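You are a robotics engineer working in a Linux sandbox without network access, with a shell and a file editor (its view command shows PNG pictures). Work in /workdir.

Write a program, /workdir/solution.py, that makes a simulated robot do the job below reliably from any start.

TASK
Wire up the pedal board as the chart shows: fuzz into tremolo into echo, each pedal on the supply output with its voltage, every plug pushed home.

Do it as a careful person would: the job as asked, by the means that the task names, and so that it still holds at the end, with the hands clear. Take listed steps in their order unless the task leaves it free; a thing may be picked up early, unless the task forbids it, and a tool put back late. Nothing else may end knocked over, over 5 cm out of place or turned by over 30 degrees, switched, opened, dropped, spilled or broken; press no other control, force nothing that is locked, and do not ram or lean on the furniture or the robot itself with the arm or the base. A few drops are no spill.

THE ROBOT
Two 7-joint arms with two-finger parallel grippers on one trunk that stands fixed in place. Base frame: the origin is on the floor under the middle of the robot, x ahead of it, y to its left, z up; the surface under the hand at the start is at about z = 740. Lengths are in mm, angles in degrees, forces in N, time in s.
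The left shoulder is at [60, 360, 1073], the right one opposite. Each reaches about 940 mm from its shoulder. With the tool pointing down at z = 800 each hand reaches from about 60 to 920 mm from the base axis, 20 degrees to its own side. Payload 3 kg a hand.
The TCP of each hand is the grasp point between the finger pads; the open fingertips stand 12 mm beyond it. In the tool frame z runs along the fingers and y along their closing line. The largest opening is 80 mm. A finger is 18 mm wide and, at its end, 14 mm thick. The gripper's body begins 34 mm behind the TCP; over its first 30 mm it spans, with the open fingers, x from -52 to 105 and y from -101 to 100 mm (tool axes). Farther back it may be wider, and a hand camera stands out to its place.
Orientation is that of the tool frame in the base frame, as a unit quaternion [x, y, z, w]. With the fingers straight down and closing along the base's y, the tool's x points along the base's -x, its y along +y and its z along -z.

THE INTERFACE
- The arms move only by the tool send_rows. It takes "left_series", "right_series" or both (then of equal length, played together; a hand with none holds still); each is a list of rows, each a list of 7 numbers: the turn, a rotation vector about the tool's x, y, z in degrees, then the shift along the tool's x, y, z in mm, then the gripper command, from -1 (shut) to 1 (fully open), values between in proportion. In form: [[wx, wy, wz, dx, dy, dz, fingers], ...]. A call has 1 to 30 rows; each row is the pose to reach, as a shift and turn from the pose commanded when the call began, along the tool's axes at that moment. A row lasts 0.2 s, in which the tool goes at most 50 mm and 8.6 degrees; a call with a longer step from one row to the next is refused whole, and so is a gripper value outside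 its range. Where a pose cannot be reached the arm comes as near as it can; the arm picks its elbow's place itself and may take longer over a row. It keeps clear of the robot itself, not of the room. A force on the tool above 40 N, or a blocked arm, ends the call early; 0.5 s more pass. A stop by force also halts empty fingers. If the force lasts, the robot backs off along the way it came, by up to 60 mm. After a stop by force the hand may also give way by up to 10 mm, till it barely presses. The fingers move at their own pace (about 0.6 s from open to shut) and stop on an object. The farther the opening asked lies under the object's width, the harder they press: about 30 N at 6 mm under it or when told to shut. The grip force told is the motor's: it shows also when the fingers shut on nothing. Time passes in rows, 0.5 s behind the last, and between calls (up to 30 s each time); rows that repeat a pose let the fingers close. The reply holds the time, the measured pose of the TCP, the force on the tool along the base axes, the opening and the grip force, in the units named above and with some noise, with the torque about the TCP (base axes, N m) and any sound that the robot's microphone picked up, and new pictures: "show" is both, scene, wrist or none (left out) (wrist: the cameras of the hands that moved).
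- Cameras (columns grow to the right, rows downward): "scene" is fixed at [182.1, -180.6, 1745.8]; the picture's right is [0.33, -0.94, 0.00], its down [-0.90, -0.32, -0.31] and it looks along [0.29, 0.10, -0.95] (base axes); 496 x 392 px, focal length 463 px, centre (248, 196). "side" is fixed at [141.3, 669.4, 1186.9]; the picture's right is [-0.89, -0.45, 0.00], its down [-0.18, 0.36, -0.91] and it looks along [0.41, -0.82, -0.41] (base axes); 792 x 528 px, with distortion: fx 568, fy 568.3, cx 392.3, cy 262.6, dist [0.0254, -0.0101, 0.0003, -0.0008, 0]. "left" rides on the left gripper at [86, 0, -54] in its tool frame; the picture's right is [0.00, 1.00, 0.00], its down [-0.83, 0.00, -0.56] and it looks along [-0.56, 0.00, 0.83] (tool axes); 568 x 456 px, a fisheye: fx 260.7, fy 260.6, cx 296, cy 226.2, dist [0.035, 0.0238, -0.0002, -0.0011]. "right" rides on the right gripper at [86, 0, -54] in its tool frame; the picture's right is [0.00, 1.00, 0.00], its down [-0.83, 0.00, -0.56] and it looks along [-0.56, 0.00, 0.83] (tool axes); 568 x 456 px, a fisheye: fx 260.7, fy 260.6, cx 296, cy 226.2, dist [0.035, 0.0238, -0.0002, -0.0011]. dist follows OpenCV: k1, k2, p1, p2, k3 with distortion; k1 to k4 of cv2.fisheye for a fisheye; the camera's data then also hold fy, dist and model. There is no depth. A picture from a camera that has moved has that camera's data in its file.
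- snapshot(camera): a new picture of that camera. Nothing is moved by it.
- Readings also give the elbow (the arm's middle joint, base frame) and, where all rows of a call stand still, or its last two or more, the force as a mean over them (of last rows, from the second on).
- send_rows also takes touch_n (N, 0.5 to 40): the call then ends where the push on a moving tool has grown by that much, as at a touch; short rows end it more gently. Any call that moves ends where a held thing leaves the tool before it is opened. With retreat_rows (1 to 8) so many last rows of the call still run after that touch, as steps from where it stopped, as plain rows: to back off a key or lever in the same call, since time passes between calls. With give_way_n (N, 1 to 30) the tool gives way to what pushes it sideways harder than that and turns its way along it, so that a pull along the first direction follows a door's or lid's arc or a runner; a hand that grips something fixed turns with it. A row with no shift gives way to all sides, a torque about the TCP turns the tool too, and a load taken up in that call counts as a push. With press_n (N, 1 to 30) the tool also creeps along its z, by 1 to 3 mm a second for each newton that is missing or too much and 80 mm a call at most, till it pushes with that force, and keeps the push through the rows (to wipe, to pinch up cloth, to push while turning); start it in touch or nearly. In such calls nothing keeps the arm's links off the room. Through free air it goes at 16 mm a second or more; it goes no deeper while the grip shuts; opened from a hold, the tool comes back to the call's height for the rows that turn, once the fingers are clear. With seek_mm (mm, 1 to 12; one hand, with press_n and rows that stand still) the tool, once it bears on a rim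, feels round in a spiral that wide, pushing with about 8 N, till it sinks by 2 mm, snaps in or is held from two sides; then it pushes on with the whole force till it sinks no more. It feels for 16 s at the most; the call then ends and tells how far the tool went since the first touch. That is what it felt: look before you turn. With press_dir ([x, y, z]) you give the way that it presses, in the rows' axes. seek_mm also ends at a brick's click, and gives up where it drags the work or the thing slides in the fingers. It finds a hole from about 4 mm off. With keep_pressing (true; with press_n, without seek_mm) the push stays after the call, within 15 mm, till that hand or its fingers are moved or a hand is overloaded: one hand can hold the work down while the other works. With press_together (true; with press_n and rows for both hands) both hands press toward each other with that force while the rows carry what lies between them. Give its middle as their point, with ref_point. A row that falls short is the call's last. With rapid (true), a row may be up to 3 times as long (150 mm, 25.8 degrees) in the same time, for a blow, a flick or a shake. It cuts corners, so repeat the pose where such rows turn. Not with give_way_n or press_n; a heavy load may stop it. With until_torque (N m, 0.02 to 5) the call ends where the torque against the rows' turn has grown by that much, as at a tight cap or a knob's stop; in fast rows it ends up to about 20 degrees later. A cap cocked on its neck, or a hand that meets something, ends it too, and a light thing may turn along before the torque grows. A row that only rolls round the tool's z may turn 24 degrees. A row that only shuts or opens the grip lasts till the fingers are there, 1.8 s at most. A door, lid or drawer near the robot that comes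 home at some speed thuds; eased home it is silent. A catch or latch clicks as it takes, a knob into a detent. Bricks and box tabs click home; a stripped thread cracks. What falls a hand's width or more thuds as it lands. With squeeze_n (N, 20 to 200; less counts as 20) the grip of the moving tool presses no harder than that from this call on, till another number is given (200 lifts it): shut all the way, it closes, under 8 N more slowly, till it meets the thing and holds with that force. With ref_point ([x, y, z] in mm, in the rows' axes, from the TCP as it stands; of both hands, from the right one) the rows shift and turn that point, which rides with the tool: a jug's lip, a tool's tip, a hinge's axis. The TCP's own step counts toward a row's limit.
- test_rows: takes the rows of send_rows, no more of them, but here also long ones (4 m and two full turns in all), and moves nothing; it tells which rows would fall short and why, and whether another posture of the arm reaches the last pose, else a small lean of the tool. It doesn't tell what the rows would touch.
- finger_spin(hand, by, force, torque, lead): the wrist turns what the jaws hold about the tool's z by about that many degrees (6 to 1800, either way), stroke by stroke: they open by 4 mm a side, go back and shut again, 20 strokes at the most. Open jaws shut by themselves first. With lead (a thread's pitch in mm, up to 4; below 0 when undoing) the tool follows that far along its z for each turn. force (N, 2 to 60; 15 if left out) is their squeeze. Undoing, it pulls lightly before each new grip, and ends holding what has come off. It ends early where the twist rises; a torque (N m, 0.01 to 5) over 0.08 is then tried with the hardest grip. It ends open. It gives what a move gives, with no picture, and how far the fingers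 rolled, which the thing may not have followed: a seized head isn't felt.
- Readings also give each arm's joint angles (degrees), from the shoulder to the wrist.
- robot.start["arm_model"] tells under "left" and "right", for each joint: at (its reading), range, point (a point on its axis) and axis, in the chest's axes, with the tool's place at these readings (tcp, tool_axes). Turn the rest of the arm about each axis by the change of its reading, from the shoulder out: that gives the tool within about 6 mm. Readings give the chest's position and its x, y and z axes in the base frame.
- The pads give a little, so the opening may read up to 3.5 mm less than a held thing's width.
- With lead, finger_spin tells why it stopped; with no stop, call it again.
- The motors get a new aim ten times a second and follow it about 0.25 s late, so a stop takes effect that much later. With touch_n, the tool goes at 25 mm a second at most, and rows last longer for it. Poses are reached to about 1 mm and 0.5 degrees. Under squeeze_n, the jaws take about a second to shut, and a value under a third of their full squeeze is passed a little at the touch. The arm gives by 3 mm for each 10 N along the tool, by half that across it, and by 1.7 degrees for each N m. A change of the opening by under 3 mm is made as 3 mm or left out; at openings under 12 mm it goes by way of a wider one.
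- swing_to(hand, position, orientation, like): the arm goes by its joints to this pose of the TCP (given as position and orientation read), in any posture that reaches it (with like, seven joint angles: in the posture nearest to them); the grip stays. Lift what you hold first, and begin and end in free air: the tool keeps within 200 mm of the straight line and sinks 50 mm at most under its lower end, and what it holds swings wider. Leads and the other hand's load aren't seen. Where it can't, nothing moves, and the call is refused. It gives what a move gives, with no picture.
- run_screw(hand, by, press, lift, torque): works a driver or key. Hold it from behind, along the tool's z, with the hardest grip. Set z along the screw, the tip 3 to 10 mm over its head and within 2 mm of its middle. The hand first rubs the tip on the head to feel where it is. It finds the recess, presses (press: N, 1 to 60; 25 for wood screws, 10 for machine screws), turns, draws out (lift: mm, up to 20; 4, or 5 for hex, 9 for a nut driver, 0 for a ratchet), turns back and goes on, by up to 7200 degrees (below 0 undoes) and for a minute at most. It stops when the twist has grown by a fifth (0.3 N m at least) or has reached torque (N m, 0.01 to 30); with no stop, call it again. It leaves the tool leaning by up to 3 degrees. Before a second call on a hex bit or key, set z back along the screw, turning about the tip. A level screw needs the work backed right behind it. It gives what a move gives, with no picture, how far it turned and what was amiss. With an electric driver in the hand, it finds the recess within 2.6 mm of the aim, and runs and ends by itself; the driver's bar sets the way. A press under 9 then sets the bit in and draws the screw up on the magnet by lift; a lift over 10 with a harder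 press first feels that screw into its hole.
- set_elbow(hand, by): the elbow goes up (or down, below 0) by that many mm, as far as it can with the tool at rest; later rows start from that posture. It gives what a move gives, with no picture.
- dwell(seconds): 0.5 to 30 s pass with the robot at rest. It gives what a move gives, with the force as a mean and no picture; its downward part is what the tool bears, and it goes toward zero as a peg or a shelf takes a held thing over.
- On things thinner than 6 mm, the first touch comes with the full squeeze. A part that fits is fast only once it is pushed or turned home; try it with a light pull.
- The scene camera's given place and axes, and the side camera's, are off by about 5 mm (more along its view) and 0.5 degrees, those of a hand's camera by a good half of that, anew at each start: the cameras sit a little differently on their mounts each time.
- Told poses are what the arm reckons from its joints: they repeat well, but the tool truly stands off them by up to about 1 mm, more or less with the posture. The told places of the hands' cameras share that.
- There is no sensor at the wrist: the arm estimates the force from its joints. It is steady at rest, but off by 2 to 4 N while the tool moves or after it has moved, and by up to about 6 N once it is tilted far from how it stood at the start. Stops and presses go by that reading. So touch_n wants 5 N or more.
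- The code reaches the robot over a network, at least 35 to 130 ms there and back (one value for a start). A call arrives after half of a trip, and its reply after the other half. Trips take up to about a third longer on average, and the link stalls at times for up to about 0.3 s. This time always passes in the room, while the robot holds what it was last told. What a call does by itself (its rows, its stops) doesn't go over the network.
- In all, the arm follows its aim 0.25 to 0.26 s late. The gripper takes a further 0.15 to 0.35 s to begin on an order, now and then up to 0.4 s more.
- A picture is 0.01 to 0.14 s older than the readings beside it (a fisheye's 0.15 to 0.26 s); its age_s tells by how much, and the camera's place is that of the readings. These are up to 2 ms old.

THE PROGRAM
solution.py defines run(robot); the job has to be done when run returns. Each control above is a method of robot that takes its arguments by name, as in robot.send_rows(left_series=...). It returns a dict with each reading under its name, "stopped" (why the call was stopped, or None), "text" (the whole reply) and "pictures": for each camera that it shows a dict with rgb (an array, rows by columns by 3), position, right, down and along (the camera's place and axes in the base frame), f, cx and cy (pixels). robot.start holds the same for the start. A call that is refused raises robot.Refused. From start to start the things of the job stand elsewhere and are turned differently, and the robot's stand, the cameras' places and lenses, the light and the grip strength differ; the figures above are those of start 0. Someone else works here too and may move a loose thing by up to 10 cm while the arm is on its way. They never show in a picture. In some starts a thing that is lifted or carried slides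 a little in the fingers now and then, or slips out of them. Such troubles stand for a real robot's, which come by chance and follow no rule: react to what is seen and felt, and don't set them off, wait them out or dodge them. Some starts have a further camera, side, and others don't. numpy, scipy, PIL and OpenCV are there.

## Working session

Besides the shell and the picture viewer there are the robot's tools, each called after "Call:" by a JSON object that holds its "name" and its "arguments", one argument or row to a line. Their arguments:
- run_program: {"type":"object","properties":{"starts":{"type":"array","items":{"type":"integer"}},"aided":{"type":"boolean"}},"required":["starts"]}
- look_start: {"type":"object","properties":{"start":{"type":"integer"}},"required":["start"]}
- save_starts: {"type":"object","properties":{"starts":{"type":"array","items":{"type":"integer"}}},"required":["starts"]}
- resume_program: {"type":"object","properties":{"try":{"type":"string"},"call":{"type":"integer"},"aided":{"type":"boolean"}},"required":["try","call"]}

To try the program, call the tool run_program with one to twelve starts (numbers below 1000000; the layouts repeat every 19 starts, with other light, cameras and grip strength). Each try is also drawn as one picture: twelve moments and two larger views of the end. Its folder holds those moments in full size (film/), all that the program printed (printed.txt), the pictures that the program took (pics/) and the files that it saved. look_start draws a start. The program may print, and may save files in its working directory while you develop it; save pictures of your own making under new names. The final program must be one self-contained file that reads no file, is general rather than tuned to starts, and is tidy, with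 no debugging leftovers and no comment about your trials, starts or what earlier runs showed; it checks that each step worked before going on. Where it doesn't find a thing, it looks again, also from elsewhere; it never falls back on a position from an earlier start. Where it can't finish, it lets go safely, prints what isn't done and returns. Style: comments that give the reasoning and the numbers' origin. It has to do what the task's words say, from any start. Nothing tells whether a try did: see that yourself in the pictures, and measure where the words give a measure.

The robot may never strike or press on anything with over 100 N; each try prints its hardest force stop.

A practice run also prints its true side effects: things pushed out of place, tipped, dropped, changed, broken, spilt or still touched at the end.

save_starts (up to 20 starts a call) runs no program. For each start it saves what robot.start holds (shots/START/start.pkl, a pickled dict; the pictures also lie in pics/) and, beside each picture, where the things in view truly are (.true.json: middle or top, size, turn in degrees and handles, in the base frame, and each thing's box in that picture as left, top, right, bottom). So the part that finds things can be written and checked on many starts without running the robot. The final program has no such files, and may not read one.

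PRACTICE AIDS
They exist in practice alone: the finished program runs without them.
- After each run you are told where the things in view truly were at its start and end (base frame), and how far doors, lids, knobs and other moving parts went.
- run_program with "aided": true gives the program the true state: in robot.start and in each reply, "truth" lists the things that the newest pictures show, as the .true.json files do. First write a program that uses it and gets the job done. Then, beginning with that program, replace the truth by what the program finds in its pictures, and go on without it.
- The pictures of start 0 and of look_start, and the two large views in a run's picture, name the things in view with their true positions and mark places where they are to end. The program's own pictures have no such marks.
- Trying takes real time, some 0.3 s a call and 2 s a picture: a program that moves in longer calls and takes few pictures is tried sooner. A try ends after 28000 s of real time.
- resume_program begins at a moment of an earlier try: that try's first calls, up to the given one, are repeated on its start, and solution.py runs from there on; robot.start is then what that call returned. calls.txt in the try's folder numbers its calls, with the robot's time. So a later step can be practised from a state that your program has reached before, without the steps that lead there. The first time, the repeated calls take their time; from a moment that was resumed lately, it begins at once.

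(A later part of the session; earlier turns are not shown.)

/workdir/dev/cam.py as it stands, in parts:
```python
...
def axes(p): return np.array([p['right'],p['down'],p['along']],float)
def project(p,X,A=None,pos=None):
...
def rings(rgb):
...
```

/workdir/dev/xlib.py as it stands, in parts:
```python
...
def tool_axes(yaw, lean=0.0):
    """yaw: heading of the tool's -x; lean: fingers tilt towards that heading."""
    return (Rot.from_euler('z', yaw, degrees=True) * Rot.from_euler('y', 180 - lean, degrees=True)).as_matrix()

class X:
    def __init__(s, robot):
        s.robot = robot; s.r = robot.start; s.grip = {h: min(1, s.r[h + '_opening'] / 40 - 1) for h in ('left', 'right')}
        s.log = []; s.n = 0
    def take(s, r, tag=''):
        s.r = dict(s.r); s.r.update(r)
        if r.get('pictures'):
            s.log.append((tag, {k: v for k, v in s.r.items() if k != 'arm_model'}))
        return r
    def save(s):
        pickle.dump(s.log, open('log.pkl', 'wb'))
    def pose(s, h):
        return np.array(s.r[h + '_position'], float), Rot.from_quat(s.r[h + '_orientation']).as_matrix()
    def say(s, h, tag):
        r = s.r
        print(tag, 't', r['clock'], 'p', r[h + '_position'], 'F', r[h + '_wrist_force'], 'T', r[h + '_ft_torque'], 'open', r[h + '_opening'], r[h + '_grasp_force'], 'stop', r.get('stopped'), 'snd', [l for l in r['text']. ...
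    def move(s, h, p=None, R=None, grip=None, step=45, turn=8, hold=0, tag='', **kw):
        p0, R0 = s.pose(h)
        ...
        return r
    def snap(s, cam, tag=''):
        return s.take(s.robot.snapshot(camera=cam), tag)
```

```bash
cd /workdir/dev && cat > ba1.py <<'E'
from cam import *
from scipy.optimize import least_squares
L=pickle.load(open('../runs/003_start0/log.pkl','rb'))
def Bd(a,b,z,c=(612,-6),yaw=4.):
    y=np.radians(yaw); return np.array([c[0]+a*np.cos(y)-b*np.sin(y),c[1]+a*np.sin(y)+b*np.cos(y),z])
for H in ('left','right'):
    V=[(r['pictures'][H],r) for t,r in L if H in r['pictures']]
    J0=np.array([Bd(-60,165-110*i+32-32*k,776) for i in range(4) for k in range(3)])
    x=np.r_[J0.ravel(),np.zeros(6)]
    D=[rings(p['rgb']) for p,r in V]
    def pr(v,p,J):
        A=axes(p); pos=np.array(p['position'])+v[36:39]@A; A=Rot.from_rotvec(v[39:42],degrees=True).as_matrix()@A
        return project(p,J,A,pos)
    for gate in (12,5,2):
        obs=[]
        for vi,(p,r) in enumerate(V):
            u=pr(x,p,x[:36].reshape(12,3))
            for q in D[vi]:
                e=np.linalg.norm(u-q[:2],axis=1); j=e.argmin()
                if e[j]<gate and max(q[2:])>11: obs.append((vi,j,q))
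        def res(v):
            J=v[:36].reshape(12,3); out=[]
            for vi,j,q in obs: out+=list(pr(v,V[vi][0],J[j])-q[:2])
            return np.r_[out,v[36:39]*0.05,v[39:42]*0.5]
        s=least_squares(res,x,loss='soft_l1',f_scale=0.3); x=s.x
    print(H,len(obs),np.round(s.x[36:],2),np.median(abs(s.fun)),s.fun.std())
    J=s.x[:36].reshape(12,3)
    y=np.radians(4); Rm=np.array([[np.cos(y),np.sin(y),0],[-np.sin(y),np.cos(y),0],[0,0,1]])
    print(np.round((J-[612,-6,0])@Rm.T,2).tolist(),np.bincount([o[1] for o in obs]))
    e=s.fun[:-6].reshape(-1,2); vi=np.array([o[0] for o in obs])
    print([(k,np.round(e[vi==k].mean(0),2).tolist()) for k in np.unique(vi).tolist()])
    pickle.dump(s.x,open(f'ba_{H}.pkl','wb'))
    for p,r in V[:4]:
        R=Rot.from_quat(r[H+'_orientation']).as_matrix()
        print(np.round(R.T@(np.array(p['position'])-r[H+'_position']),2),np.round(axes(p)@R,4).tolist())
E
python3 ba1.py
```

```text
left 67 [ 1.36  1.59  0.44  0.08 -0.02 -0.39] 0.1381116943268239 0.2659508716195767
[[-64.81, 201.1, 780.11], [-64.64, 169.03, 779.95], [-64.68, 136.94, 780.33], [-64.32, 89.75, 780.28], [-64.07, 58.74, 780.28], [-63.89, 27.77, 780.23], [-63.66, -20.11, 780.41], [-63.49, -51.08, 780.34], [-63.22, -82.11, 780.35], [-62.99, -130.0, 780.51], [-62.88, -160.96, 780.56], [-2035.85, -1187.7, -1595.16]] [5 5 4 7 8 9 9 7 5 5 3]
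[(0, [0.28, 0.06]), (1, [-0.12, -0.29]), (2, [0.06, 0.64]), (3, [-0.1, -0.12]), (4, [-0.09, -0.0]), (5, [0.25, -0.11]), (6, [0.08, -0.06]), (7, [-0.44, 0.03]), (9, [-0.08, -0.0]), (11, [0.27, 0.02])]
[ 86.46  -0.49 -53.42] [[0.0012, 1.0, 0.0007], [-0.8257, 0.0015, -0.5641], [-0.5641, 0.0001, 0.8256]]
[ 86.29  -0.45 -53.28] [[0.0022, 1.0, 0.0008], [-0.8263, 0.0022, -0.5632], [-0.5631, 0.0005, 0.8264]]
[ 86.46  -0.4  -53.27] [[-0.0002, 0.9999, 0.0013], [-0.8261, 0.0006, -0.5633], [-0.5634, -0.0011, 0.8262]]
[ 86.46  -0.4  -53.27] [[-0.0001, 1.0, 0.0012], [-0.8261, 0.0006, -0.5634], [-0.5635, -0.001, 0.8261]]
right 66 [ 0.42 -0.5   2.88  0.13  0.27  0.11] 0.1319618019226283 0.25046059221030004
[[-8.56, 214.63, 742.97], [-44.45, 168.77, 766.11], [-65.79, 137.0, 779.3], [-65.37, 89.91, 779.75], [-65.17, 58.92, 779.72], [-64.92, 27.99, 779.59], [-64.71, -20.17, 779.77], [-64.45, -50.97, 779.76], [-64.11, -82.04, 779.66], [-63.88, -129.86, 779.87], [-103.22, -127.55, 813.97], [-232.08, -309.28, 649.27]] [ 1  2  3  7  8  9 10  8  9  8  1]
[(0, [0.42, -0.09]), (1, [-0.28, 0.01]), (2, [0.06, -0.12]), (3, [-0.26, -0.2]), (4, [-0.12, 0.1]), (5, [0.35, 0.04]), (6, [-0.17, 0.07]), (7, [-0.27, -0.02]), (8, [0.72, 0.19]), (9, [0.16, -0.14]), (11, [0.1, 0.15])]
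[ 8.670e+01 -3.000e-02 -5.442e+01] [[0.001, 1.0, -0.0], [-0.8262, 0.0009, -0.5633], [-0.5632, 0.0007, 0.8263]]
[ 86.82   0.2  -54.54] [[0.0012, 1.0, 0.0005], [-0.8262, 0.0013, -0.5634], [-0.5635, 0.0003, 0.8261]]
[ 8.680e+01 -3.000e-02 -5.477e+01] [[0.0007, 1.0, 0.0008], [-0.8267, 0.0011, -0.5626], [-0.5626, -0.0003, 0.8267]]
[ 8.650e+01  5.000e-02 -5.457e+01] [[0.0002, 1.0, 0.0004], [-0.8267, 0.0005, -0.5626], [-0.5628, -0.0002, 0.8267]]
```

```bash
cd /workdir/dev && cat > rect1.py <<'E'
from cam import *
L=pickle.load(open('../runs/003_start0/log.pkl','rb'))
H='left'; v=pickle.load(open('ba_left.pkl','rb'))
V=[r['pictures'][H] for t,r in L if H in r['pictures']]
def pr(p,J):
    A=axes(p); pos=np.array(p['position'])+v[36:39]@A; A=Rot.from_rotvec(v[39:42],degrees=True).as_matrix()@A
    return project(p,J,A,pos)
y=np.radians(4.3); f=np.array([np.cos(y),np.sin(y),0]); l=np.array([-f[1],f[0],0]); Z=np.array([0,0,1.])
J=v[:36].reshape(12,3); O=(J[4]+J[7])/2; O[2]=0; print(O)
def rect(p,o,e1,e2,r1,r2,s,grid=10):
    a=np.arange(r1[0],r1[1],np.sign(r1[1]-r1[0])/s); b=np.arange(r2[0],r2[1],np.sign(r2[1]-r2[0])/s)
    X=o+a[None,:,None]*e1+b[:,None,None]*e2
    u=pr(p,X).astype(np.float32)
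    im=cv2.remap(p['rgb'][:,:,::-1],u[...,0],u[...,1],cv2.INTER_CUBIC)
    for k,t in enumerate(a):
        if abs(t/grid-round(t/grid))<1e-4: cv2.line(im,(k,0),(k,8),(0,255,0)); cv2.putText(im,str(round(t)),(k-10,20),0,0.35,(0,255,0))
    for k,t in enumerate(b):
        if abs(t/grid-round(t/grid))<1e-4: cv2.line(im,(0,k),(8,k),(0,255,0)); cv2.putText(im,str(round(t)),(10,k+4),0,0.35,(0,255,0))
    return im
if __name__=='__main__':
    a=rect(V[2],O,l,Z,(130,-20),(830,735),6)
    b=rect(V[1],O,l,Z,(240,90),(830,735),6)
    c=rect(V[1],O+Z*746,l,f,(300,150),(10,-130),6)
    d=rect(V[10],O+Z*805,l,f,(130,-20),(130,-10),6)
    cv2.imwrite('../view/a.png',np.vstack([np.hstack([b,a]),np.hstack([c,d])]))
E
python3 rect1.py
```

```text
[548.10539573  -6.62921523   0.        ]
```

View /workdir/view/a.png

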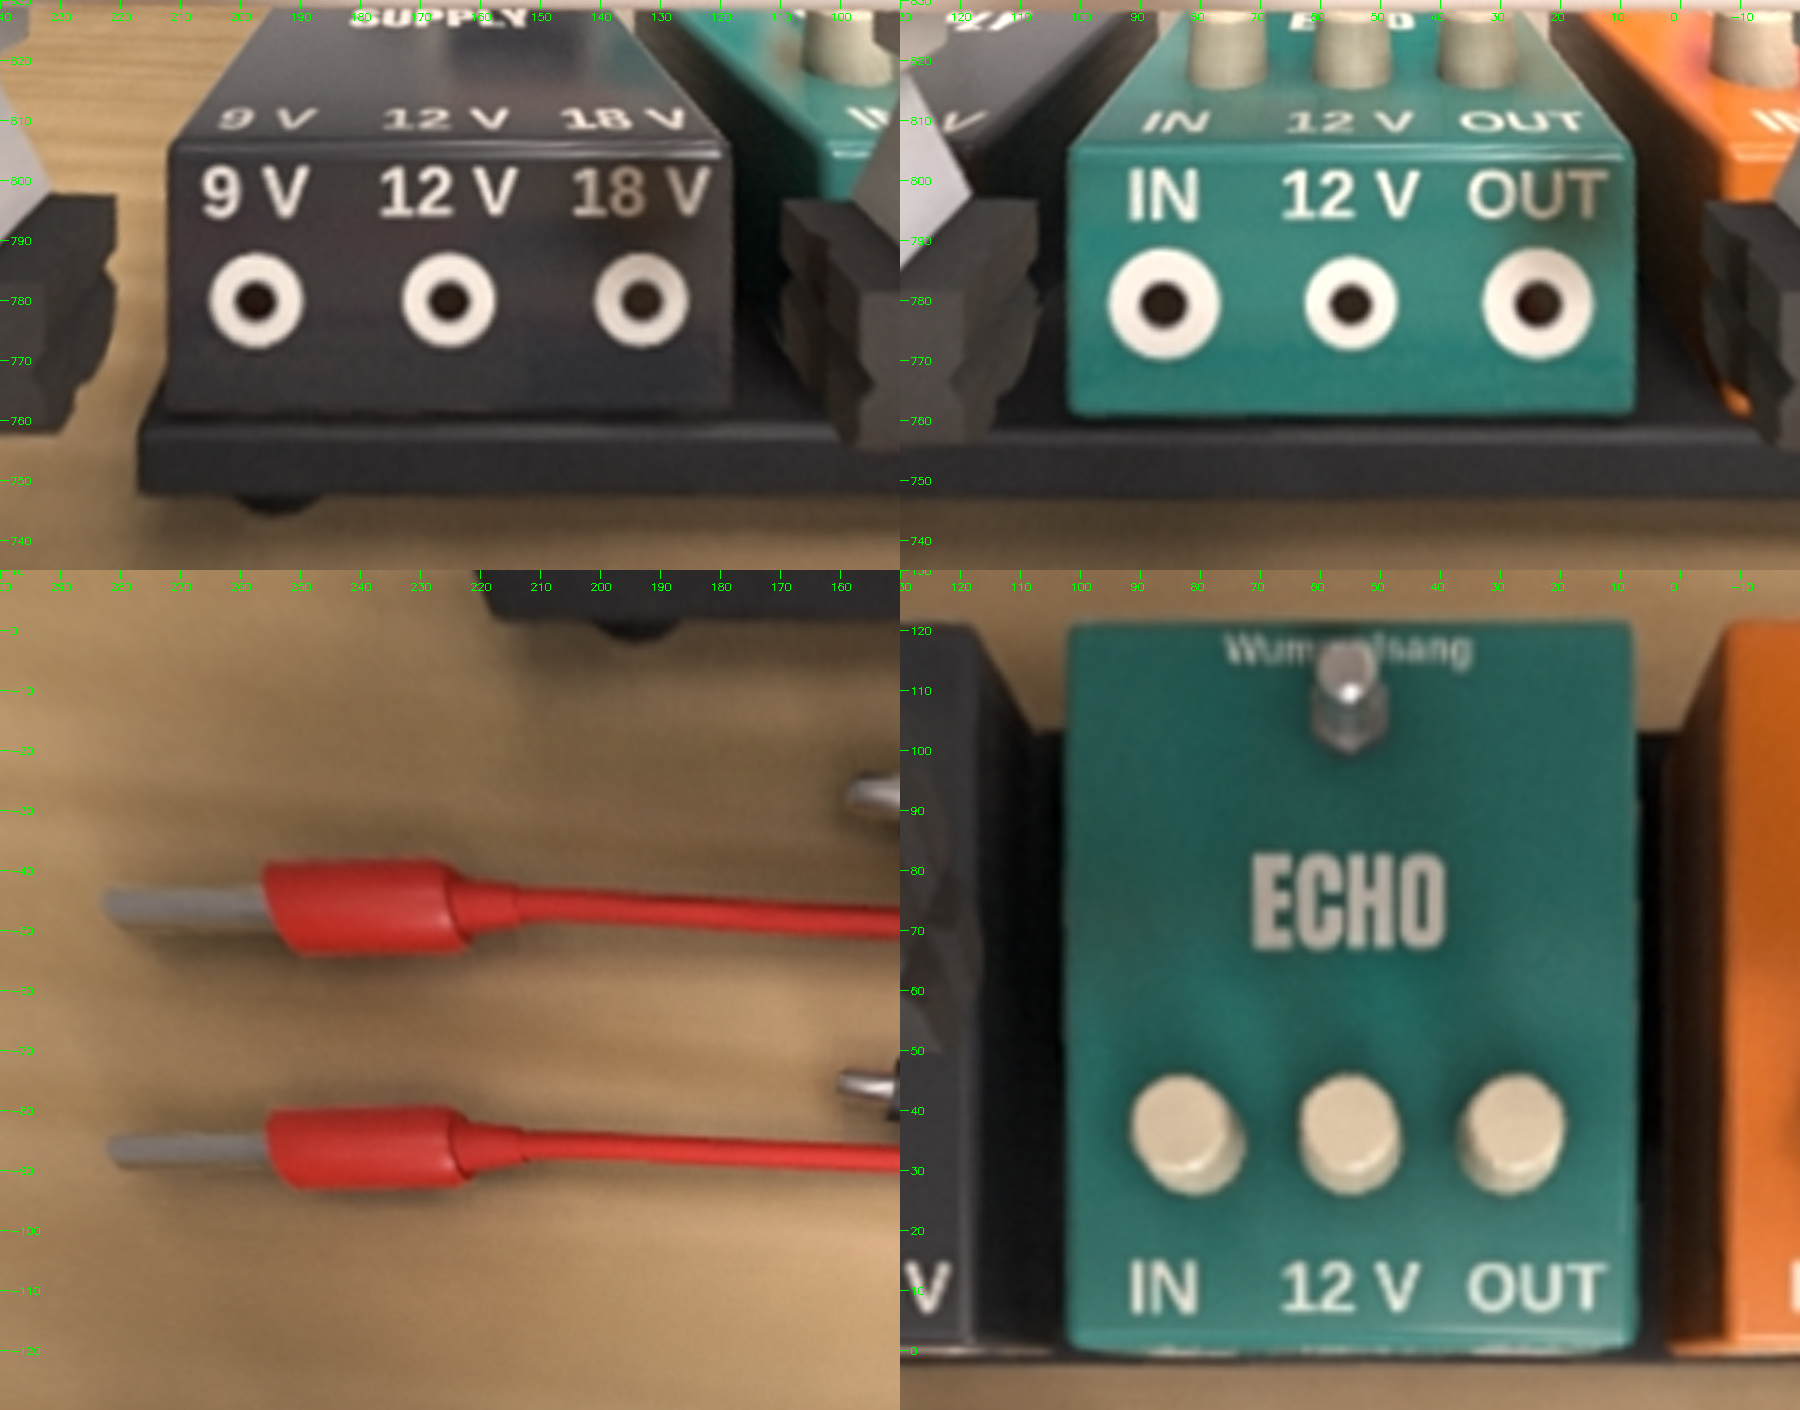

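```bash
cd /workdir/dev && cat >> xlib.py <<'E'
_pf = open('out.txt', 'w')
def print(*a, **k):
    _pf.write(' '.join(str(v) for v in a) + '\n'); _pf.flush()
def U(a): return np.array([np.cos(np.radians(a)), np.sin(np.radians(a)), 0])
Z = np.array([0, 0, 1.])
E
cat > e2.py <<'E'
def run(robot):
    x = X(robot); h = 'left'
    O = np.array([547.6, -6.6, 780]); yaw = 4.3; f = U(yaw); l = U(yaw + 90)
    lean = 10
    # table touch
    x.move(h, [400, 320, 800], tool_axes(90, lean), grip=-0.3)
    x.move(h, [400, 320, 762], hold=2)
    x.move(h, [400, 320, 740], step=2, touch_n=5, tag='touch')
    x.move(h, [400, 320, 800])
    g = np.array([373, 226, 753.]) - 11 * U(90)
    x.move(h, g + 50 * Z, tool_axes(90, lean), hold=3, show='wrist', tag='above')
    x.move(h, g, step=15, hold=3, show='wrist', tag='at')
    x.move(h, grip=-1, hold=5, show='wrist', tag='shut')
    x.move(h, g + 50 * Z, hold=3, show='wrist', tag='lifted')
    j = O + 86 * l
    x.move(h, j - 80 * f + 60 * Z, tool_axes(yaw, lean), step=20, turn=5, hold=3, show='wrist', tag='carried')
    x.move(h, j - 55 * f + 6.5 * Z, hold=3, show='wrist', tag='pre')
    x.move(h, j - 50 * f + 6.5 * Z, hold=3, show='wrist', tag='pre')
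    x.snap('side')
    for d in range(46, 8, -3):
        r = x.move(h, j - d * f + 6.5 * Z, hold=2, tag='in%d' % d, **({'show': 'wrist'} if d in (43, 31, 19) else {}))
        if r['stopped'] or np.linalg.norm(r[h + '_wrist_force']) > 25: break
    print(r['text'])
    x.snap('left', 'end'); x.snap('side')
    x.move(h, grip=-0.5, hold=5, show='wrist', tag='open')
    p, R = x.pose(h)
    x.move(h, p + 60 * Z, hold=3, show='wrist', tag='up')
    x.snap('side'); x.snap('scene')
    x.save()
E
cat xlib.py e2.py > ../solution.py
```

```text
(no output)
```

Call:
{"name": "run_program", "arguments": {
  "starts": [0],
  "aided": true
}}

```text
start 0: the program ran to its end; ended at 44 s after 31 calls; force stops 1, the hardest at 40 N; side effects: none; picture: runs/004_start0/film.png
truly, at the start (base frame, mm): red patch lead middle [476.0, 98.0, 743.0]; red patch plug middle [442.0, 233.0, 746.0], turned -175.0 degrees; red patch plug middle [482.0, 237.0, 746.0], turned -175.0 degrees; red patch lead middle [364.0, 89.0, 744.0]; red patch plug middle [332.0, 224.0, 746.0], turned -176.0 degrees; red patch plug middle [373.0, 226.0, 747.0], turned 180.0 degrees; black power lead middle [540.0, -428.0, 742.0]; black power plug middle [402.0, -443.0, 745.0], turned -96.0 degrees; black power plug middle [406.0, -403.0, 745.0], turned -96.0 degrees; black power lead middle [462.0, -304.0, 742.0]; black power plug middle [347.0, -363.0, 745.0], turned -74.0 degrees; black power plug middle [336.0, -325.0, 745.0], turned -74.0 degrees; black power lead middle [481.0, -11.0, 744.0]; black power plug middle [459.0, 125.0, 745.0], turned 177.0 degrees; black power plug middle [508.0, 126.0, 745.0], turned 177.0 degrees; pedal board middle [612.0, -6.0,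 780.0], turned -86.0 degrees
truly, at the end (base frame, mm): red patch lead middle [476.0, 98.0, 743.0]; red patch plug middle [442.0, 233.0, 746.0], turned -175.0 degrees; red patch plug middle [482.0, 237.0, 746.0], turned -175.0 degrees; red patch lead middle [364.0, 53.0, 755.0]; red patch plug middle [333.0, 212.0, 747.0], turned 166.0 degrees; red patch plug middle [538.0, 80.0, 780.0], turned 94.0 degrees; black power lead middle [540.0, -428.0, 742.0]; black power plug middle [402.0, -443.0, 745.0], turned -96.0 degrees; black power plug middle [406.0, -403.0, 745.0], turned -96.0 degrees; black power lead middle [462.0, -304.0, 742.0]; black power plug middle [347.0, -363.0, 745.0], turned -74.0 degrees; black power plug middle [336.0, -325.0, 745.0], turned -74.0 degrees; black power lead middle [481.0, -11.0, 744.0]; black power plug middle [459.0, 125.0, 745.0], turned 177.0 degrees; black power plug middle [508.0, 126.0, 745.0], turned 177.0 degrees; pedal board middle [613.0, -6.0, 780.0], turned -86.0 degrees
```

```bash
cd /workdir && cat > dev/sheet.py <<'E'
import sys,pickle,cv2,numpy as np,glob
run=glob.glob(f'/workdir/runs/{int(sys.argv[1]):03d}_*')[0]
L=pickle.load(open(run+'/log.pkl','rb'))
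items=[(t,c,p) for t,r in L for c,p in r['pictures'].items()]
if len(sys.argv)<3:
    print([(i,t,c) for i,(t,c,p) in enumerate(items)]); sys.exit()
idx=[int(a) for a in sys.argv[2].split(',')]
crop=[int(a) for a in sys.argv[3].split(',')] if len(sys.argv)>3 else None
ims=[]
for i in idx:
    t,c,p=items[i]; im=p['rgb'][:,:,::-1].copy()
    if crop and c in('left','right'): im=im[crop[1]:crop[3],crop[0]:crop[2]]
    im=cv2.resize(im,(568,456),interpolation=cv2.INTER_CUBIC)
    cv2.putText(im,f'{i} {t}',(5,20),0,0.6,(0,255,0),2); ims.append(im)
n=3 if len(ims)>4 else 2
while len(ims)%n: ims.append(ims[0]*0)
cv2.imwrite('/workdir/view/a.png',np.vstack([np.hstack(ims[i:i+n]) for i in range(0,len(ims),n)]))
E
cat runs/004_start0/out.txt | grep -v '^right\|^chest'; python3 dev/sheet.py 4;  python3 dev/sheet.py 4 0,1,2,3,4,6,8,9,11
```

```text
 t 3.3 p [399.8, 320.6, 799.5] F [0.2, -0.6, -0.4] T [0.05, 0.04, 0.01] open 27.5 0.1 stop None snd []
 t 4.5 p [401.3, 319.1, 763.2] F [0.3, -1.0, 0.5] T [0.09, -0.03, 0.01] open 27.5 0.0 stop None snd []
touch t 6.4 p [400.7, 319.3, 753.7] F [-0.7, -1.6, 0.5] T [0.16, -0.22, 0.08] open 27.5 0.1 stop stopped in row 6 (left hand): the force on the tool changed by as much as was asked; the commanded pose now lies on the row's line, as far along as the tool got snd []
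 t 7.4 p [399.7, 320.5, 800.0] F [0.6, -1.8, 0.4] T [0.17, 0.27, 0.08] open 27.5 0.1 stop None snd []
above t 9.2 p [372.3, 214.7, 802.9] F [-1.2, -0.4, -1.2] T [0.05, 0.0, 0.11] open 27.5 0.0 stop None snd []
at t 10.9 p [373.6, 215.1, 753.8] F [0.5, -0.9, 0.7] T [0.0, 0.05, 0.1] open 27.5 0.0 stop stopped in row 6 (left hand): the force on the tool passed its limit at 40 N (the readings are from after the stop); the commanded pose is now the measured one snd []
shut t 13.1 p [373.6, 215.1, 753.8] F [0.4, -0.4, 0.9] T [-0.05, 0.02, 0.1] open 11.8 29.8 stop None snd []
lifted t 14.8 p [373.4, 214.5, 803.2] F [1.0, -0.4, -0.2] T [0.01, 0.1, 0.04] open 11.8 30.5 stop None snd []
carried t 19.6 p [461.4, 73.3, 839.5] F [-0.1, 1.0, -0.3] T [-0.16, 0.08, -0.02] open 11.8 30.0 stop None snd []
pre t 21.2 p [486.3, 75.0, 786.5] F [-1.3, -1.0, 1.1] T [0.14, 0.02, 0.21] open 11.8 29.7 stop None snd []
pre t 22.6 p [491.5, 75.8, 786.4] F [0.1, -0.3, 0.5] T [-0.05, 0.14, 0.18] open 11.8 29.7 stop None snd []
in46 t 23.9 p [494.7, 75.9, 786.0] F [-0.7, 0.3, 1.3] T [-0.11, 0.15, 0.12] open 11.8 29.8 stop None snd []
in43 t 25.1 p [499.1, 75.6, 787.1] F [-0.4, -0.4, -0.4] T [0.01, 0.28, 0.01] open 11.8 29.8 stop None snd []
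in40 t 26.4 p [501.1, 76.2, 786.3] F [0.1, -0.5, 0.5] T [0.0, 0.19, 0.07] open 11.8 29.4 stop None snd []
in37 t 27.6 p [504.0, 76.5, 786.5] F [0.0, 0.6, 1.2] T [-0.04, 0.12, 0.06] open 11.8 29.3 stop None snd []
in34 t 28.8 p [506.6, 76.7, 786.4] F [-3.1, -1.1, 0.4] T [0.2, 0.04, 0.15] open 11.8 30.5 stop None snd []
in31 t 30.0 p [508.5, 76.8, 786.3] F [-7.6, -1.7, 1.1] T [0.26, 0.07, 0.08] open 11.8 29.9 stop None snd []
in28 t 31.2 p [513.6, 77.1, 786.1] F [-7.6, 2.9, -0.6] T [-0.28, 0.19, -0.08] open 11.8 29.8 stop None snd []
in25 t 32.4 p [513.7, 77.1, 786.2] F [-15.2, 3.8, 1.2] T [-0.25, 0.17, -0.05] open 11.8 30.0 stop None snd []
in22 t 33.6 p [516.6, 77.3, 786.5] F [-19.3, 1.5, 2.8] T [-0.15, 0.25, 0.01] open 11.8 30.2 stop None snd []
in19 t 34.9 p [524.4, 78.0, 786.2] F [-14.1, 2.1, 0.3] T [-0.11, 0.15, 0.09] open 11.8 30.2 stop None snd []
in16 t 36.1 p [526.4, 78.5, 786.3] F [-11.8, 0.2, -1.2] T [-0.16, 0.05, 0.15] open 11.8 29.8 stop None snd []
in13 t 37.3 p [527.3, 78.4, 786.5] F [-12.7, 1.0, 0.0] T [-0.25, 0.15, 0.15] open 11.8 30.0 stop None snd []
in10 t 38.5 p [527.9, 78.4, 786.5] F [-23.5, 3.9, 2.5] T [-0.2, 0.18, 0.26] open 11.8 30.3 stop None snd []
clock: 38.5
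left_position: [527.9, 78.4, 786.5]
left_orientation: [-0.037, 0.996, 0.007, 0.08]
left_wrist_force: [-23.5, 3.9, 2.5]
left_mean force: [-23.57, 3.81, 2.79]
left_ft_torque: [-0.2, 0.18, 0.26]
left_opening: 11.8
left_grasp_force: 30.3
left_joint angles: [57.3, 31.1, -22.1, 130.7, 18.9, 14.4, 25.0]
left_elbow: [209.8, 184.0, 1304.2]
left joints allow a turn about the tool's z of: [290.0, -120.0]
stops so far: 1, the hardest at 40 N
open t 41.8 p [527.9, 78.4, 786.5] F [-0.6, -0.9, 0.0] T [-0.2, 0.04, 0.13] open 19.8 0.1 stop None snd []
up t 43.4 p [534.7, 78.1, 848.1] F [-0.1, -0.4, -0.3] T [0.06, 0.36, -0.06] open 19.8 0.1 stop None snd []
[(0, 'above', 'left'), (1, 'at', 'left'), (2, 'shut', 'left'), (3, 'lifted', 'left'), (4, 'carried', 'left'), (5, 'pre', 'left'), (6, 'pre', 'left'), (7, '', 'side'), (8, 'in43', 'left'), (9, 'in31', 'left'), (10, 'in19', 'left'), (11, 'end', 'left'), (12, '', 'side'), (13, 'open', 'left'), (14, 'up', 'left'), (15, '', 'side'), (16, '', 'scene')]
```

View /workdir/view/a.png

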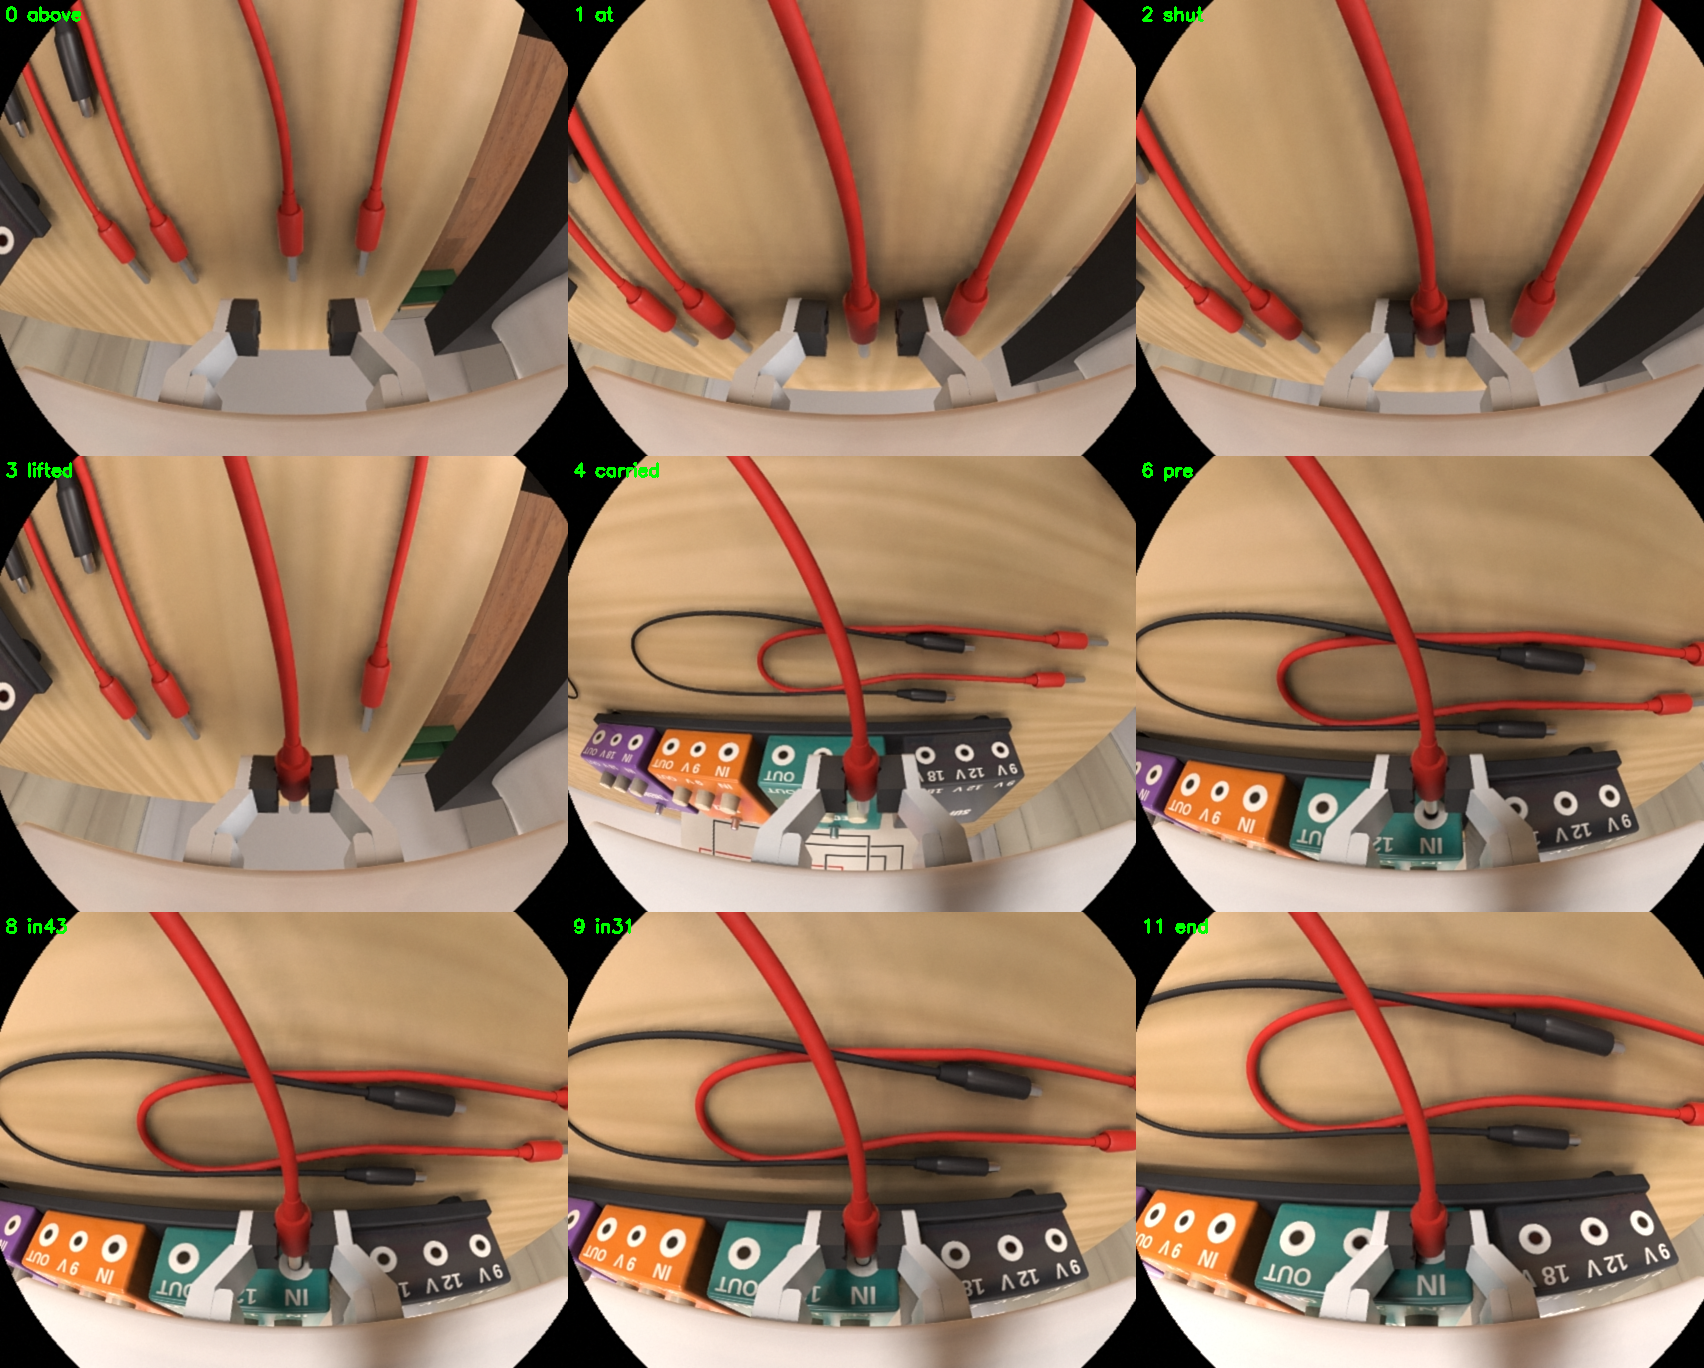

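```bash
cd /workdir && python3 -c "
import pickle,cv2,numpy as np
L=pickle.load(open('runs/004_start0/log.pkl','rb'))
items=[(t,c,p) for t,r in L for c,p in r['pictures'].items()]
a=items[12][2]['rgb'][150:480,150:550,::-1]; b=items[15][2]['rgb'][150:480,150:550,::-1]
cv2.imwrite('view/a.png',cv2.resize(np.hstack([a,b]),None,fx=2.2,fy=2.2,interpolation=cv2.INTER_CUBIC))
for t,r in L: print(t,[k for k in r if 'left' not in k and 'right' not in k])
" | tail -7
```

```text
in19 ['stopped', 'text', 'clock', 'chest position', 'chest axes', 'truth', 'pictures', 'stops so far', 'taken']
end ['stopped', 'text', 'clock', 'chest position', 'chest axes', 'truth', 'pictures', 'stops so far', 'taken', 'heard']
 ['stopped', 'text', 'clock', 'chest position', 'chest axes', 'truth', 'pictures', 'stops so far', 'taken', 'heard']
open ['stopped', 'text', 'clock', 'chest position', 'chest axes', 'truth', 'pictures', 'stops so far', 'taken', 'heard']
up ['stopped', 'text', 'clock', 'chest position', 'chest axes', 'truth', 'pictures', 'stops so far', 'taken', 'heard']
 ['stopped', 'text', 'clock', 'chest position', 'chest axes', 'truth', 'pictures', 'stops so far', 'taken', 'heard']
 ['stopped', 'text', 'clock', 'chest position', 'chest axes', 'truth', 'pictures', 'stops so far', 'taken', 'heard']
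```

View /workdir/view/a.png

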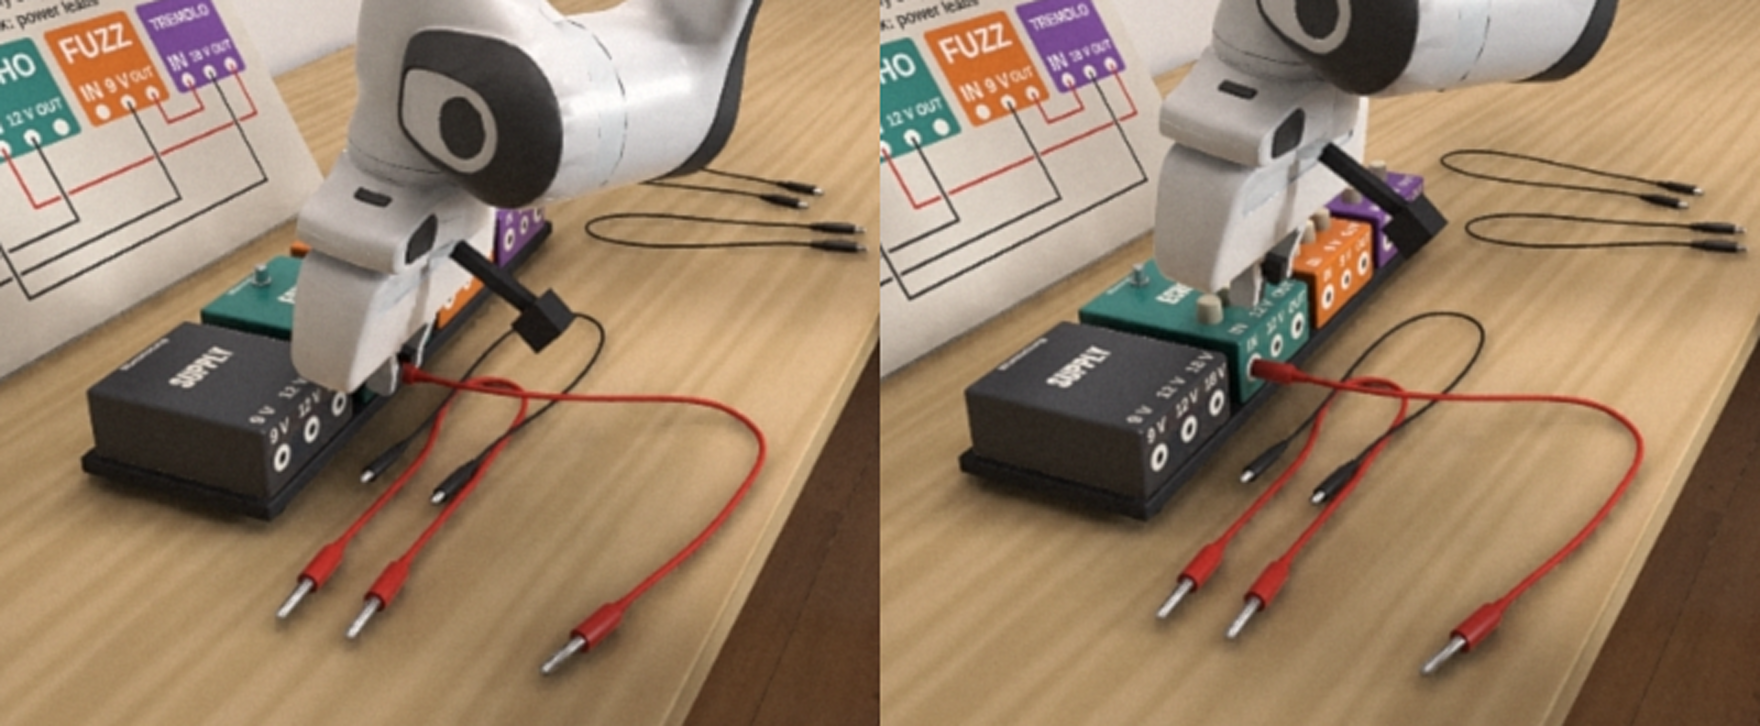

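```bash
cd /workdir && python3 -c "
import pickle
L=pickle.load(open('runs/004_start0/log.pkl','rb'))
print(L[-1][1]['heard'],'|',L[-1][1]['taken'],'|',L[-1][1]['stops so far'])
"; cd dev; python3 - <<'E'
s=open('xlib.py').read()
s=s.replace("s.r = dict(s.r); s.r.update(r)","s.r = dict(s.r); s.r.pop('heard', None); s.r.update(r)")
s=s.replace("'snd', [l for l in r['text'].split('\\n') if ':' not in l or l.split(':')[0] not in r]","r.get('heard', ''), {k: v for k, v in r.items() if k not in KNOWN and not k.startswith(('left', 'right'))}")
s=s.replace("class X:","KNOWN = ('stopped', 'text', 'clock', 'chest position', 'chest axes', 'truth', 'pictures', 'stops so far', 'taken', 'heard', 'arm_model')\nclass X:")
s=s.replace("def snap(s","""def truth(s, name):
        s.snap('scene')
        print('   truth', [(t['centre'], t.get('yaw'), t.get('tilt')) for t in s.r['truth'] if t['name'] in name and (t['centre'][2] > 765)])
    def snap(s""")
open('xlib.py','w').write(s)
E
cat > e3.py <<'E'
def run(robot):
    x = X(robot); h = 'left'
    O = np.array([547.6, -6.6, 780]); yaw = 4.3; f = U(yaw); l = U(yaw + 90)
    lean = 10
    x.move(h, [400, 320, 850], tool_axes(90, lean), grip=-0.3)
    g = np.array([373, 226, 755.]) - 11 * U(90)
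    x.move(h, g + 50 * Z, tool_axes(90, lean), hold=1)
    x.move(h, g + 8 * Z, step=15, hold=1); x.move(h, g, hold=1)
    x.move(h, grip=-1, hold=4, tag='shut')
    x.move(h, g + 50 * Z, tag='lifted')
    j = O + 86 * l; dz = 8.3
    x.move(h, j - 80 * f + 60 * Z, tool_axes(yaw, lean), step=20, turn=5, tag='carried')
    for (a, b) in ((0, 0), (1, 0), (2, 0), (-1, 0), (-2, 0), (0, 1), (0, 2), (0, -1), (0, -2), (3, 0), (0, 3), (0, -3)):
        o = j + a * l + (b + dz) * Z
        x.move(h, o - 52 * f, tool_axes(yaw, lean), hold=1); x.move(h, o - 50 * f, tool_axes(yaw, lean), hold=1, tag='pre')
        x.move(h, o - 36 * f, step=1.5, touch_n=8, hold=1, tag='==%s %s' % (a, b))
        p, R = x.pose(h); print('      rel', np.round([(p - j) @ f, (p - j) @ l, p[2] - 780 - dz], 1))
    o = j + dz * Z
    x.move(h, o - 52 * f, tool_axes(yaw, lean), hold=1); x.move(h, o - 50 * f, tool_axes(yaw, lean), hold=1, tag='pre')
    x.move(h, o - 40 * f, step=2, hold=1)
    p, R = x.pose(h)
    for F in (8, 12, 16, 20, 25, 30):
        x.move(h, hold=8, press_n=F, press_dir=[float(v) for v in R.T @ f], tag='press%d' % F)
        p, R = x.pose(h); print('      rel', np.round([(p - j) @ f, (p - j) @ l, p[2] - 780 - dz], 1))
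        x.truth(('pedal board', 'red patch plug'))
    for k in range(14):
        p, R = x.pose(h)
        x.move(h, p - 1.5 * f, hold=2, tag='pull')
    x.truth(('pedal board', 'red patch plug'))
    x.save()
E
cat xlib.py e3.py > ../solution.py
```

```text
snap |  | 1, the hardest at 40 N
```

Call:
{"name": "run_program", "arguments": {
  "starts": [0],
  "aided": true
}}

```text
start 0: the program ran to its end; ended at 104 s after 73 calls; force stops 0; side effects: patch lead b is still touched; picture: runs/005_start0/film.png
truly, at the start (base frame, mm): red patch lead middle [476.0, 98.0, 743.0]; red patch plug middle [442.0, 233.0, 746.0], turned -175.0 degrees; red patch plug middle [482.0, 237.0, 746.0], turned -175.0 degrees; red patch lead middle [364.0, 89.0, 744.0]; red patch plug middle [332.0, 224.0, 746.0], turned -176.0 degrees; red patch plug middle [373.0, 226.0, 747.0], turned 180.0 degrees; black power lead middle [540.0, -428.0, 742.0]; black power plug middle [402.0, -443.0, 745.0], turned -96.0 degrees; black power plug middle [406.0, -403.0, 745.0], turned -96.0 degrees; black power lead middle [462.0, -304.0, 742.0]; black power plug middle [347.0, -363.0, 745.0], turned -74.0 degrees; black power plug middle [336.0, -325.0, 745.0], turned -74.0 degrees; black power lead middle [481.0, -11.0, 744.0]; black power plug middle [459.0, 125.0, 745.0], turned 177.0 degrees; black power plug middle [508.0, 126.0, 745.0], turned 177.0 degrees; pedal board middle [612.0, -6.0, 780.0], turned -86.0 degrees
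truly, at the end (base frame, mm): red patch lead middle [476.0, 98.0, 743.0]; red patch plug middle [442.0, 233.0, 746.0], turned -175.0 degrees; red patch plug middle [482.0, 237.0, 746.0], turned -175.0 degrees; red patch lead middle [357.0, 52.0, 755.0]; red patch plug middle [333.0, 215.0, 747.0], turned 171.0 degrees; red patch plug middle [524.0, 78.0, 780.0], turned 94.0 degrees; black power lead middle [540.0, -428.0, 742.0]; black power plug middle [402.0, -443.0, 745.0], turned -96.0 degrees; black power plug middle [406.0, -403.0, 745.0], turned -96.0 degrees; black power lead middle [462.0, -304.0, 742.0]; black power plug middle [347.0, -363.0, 745.0], turned -74.0 degrees; black power plug middle [336.0, -325.0, 745.0], turned -74.0 degrees; black power lead middle [481.0, -11.0, 744.0]; black power plug middle [459.0, 125.0, 745.0], turned 177.0 degrees; black power plug middle [508.0, 126.0, 745.0], turned 177.0 degrees; pedal board middle [612.0, -6.0, 780.0], turned -86.0 degrees
```

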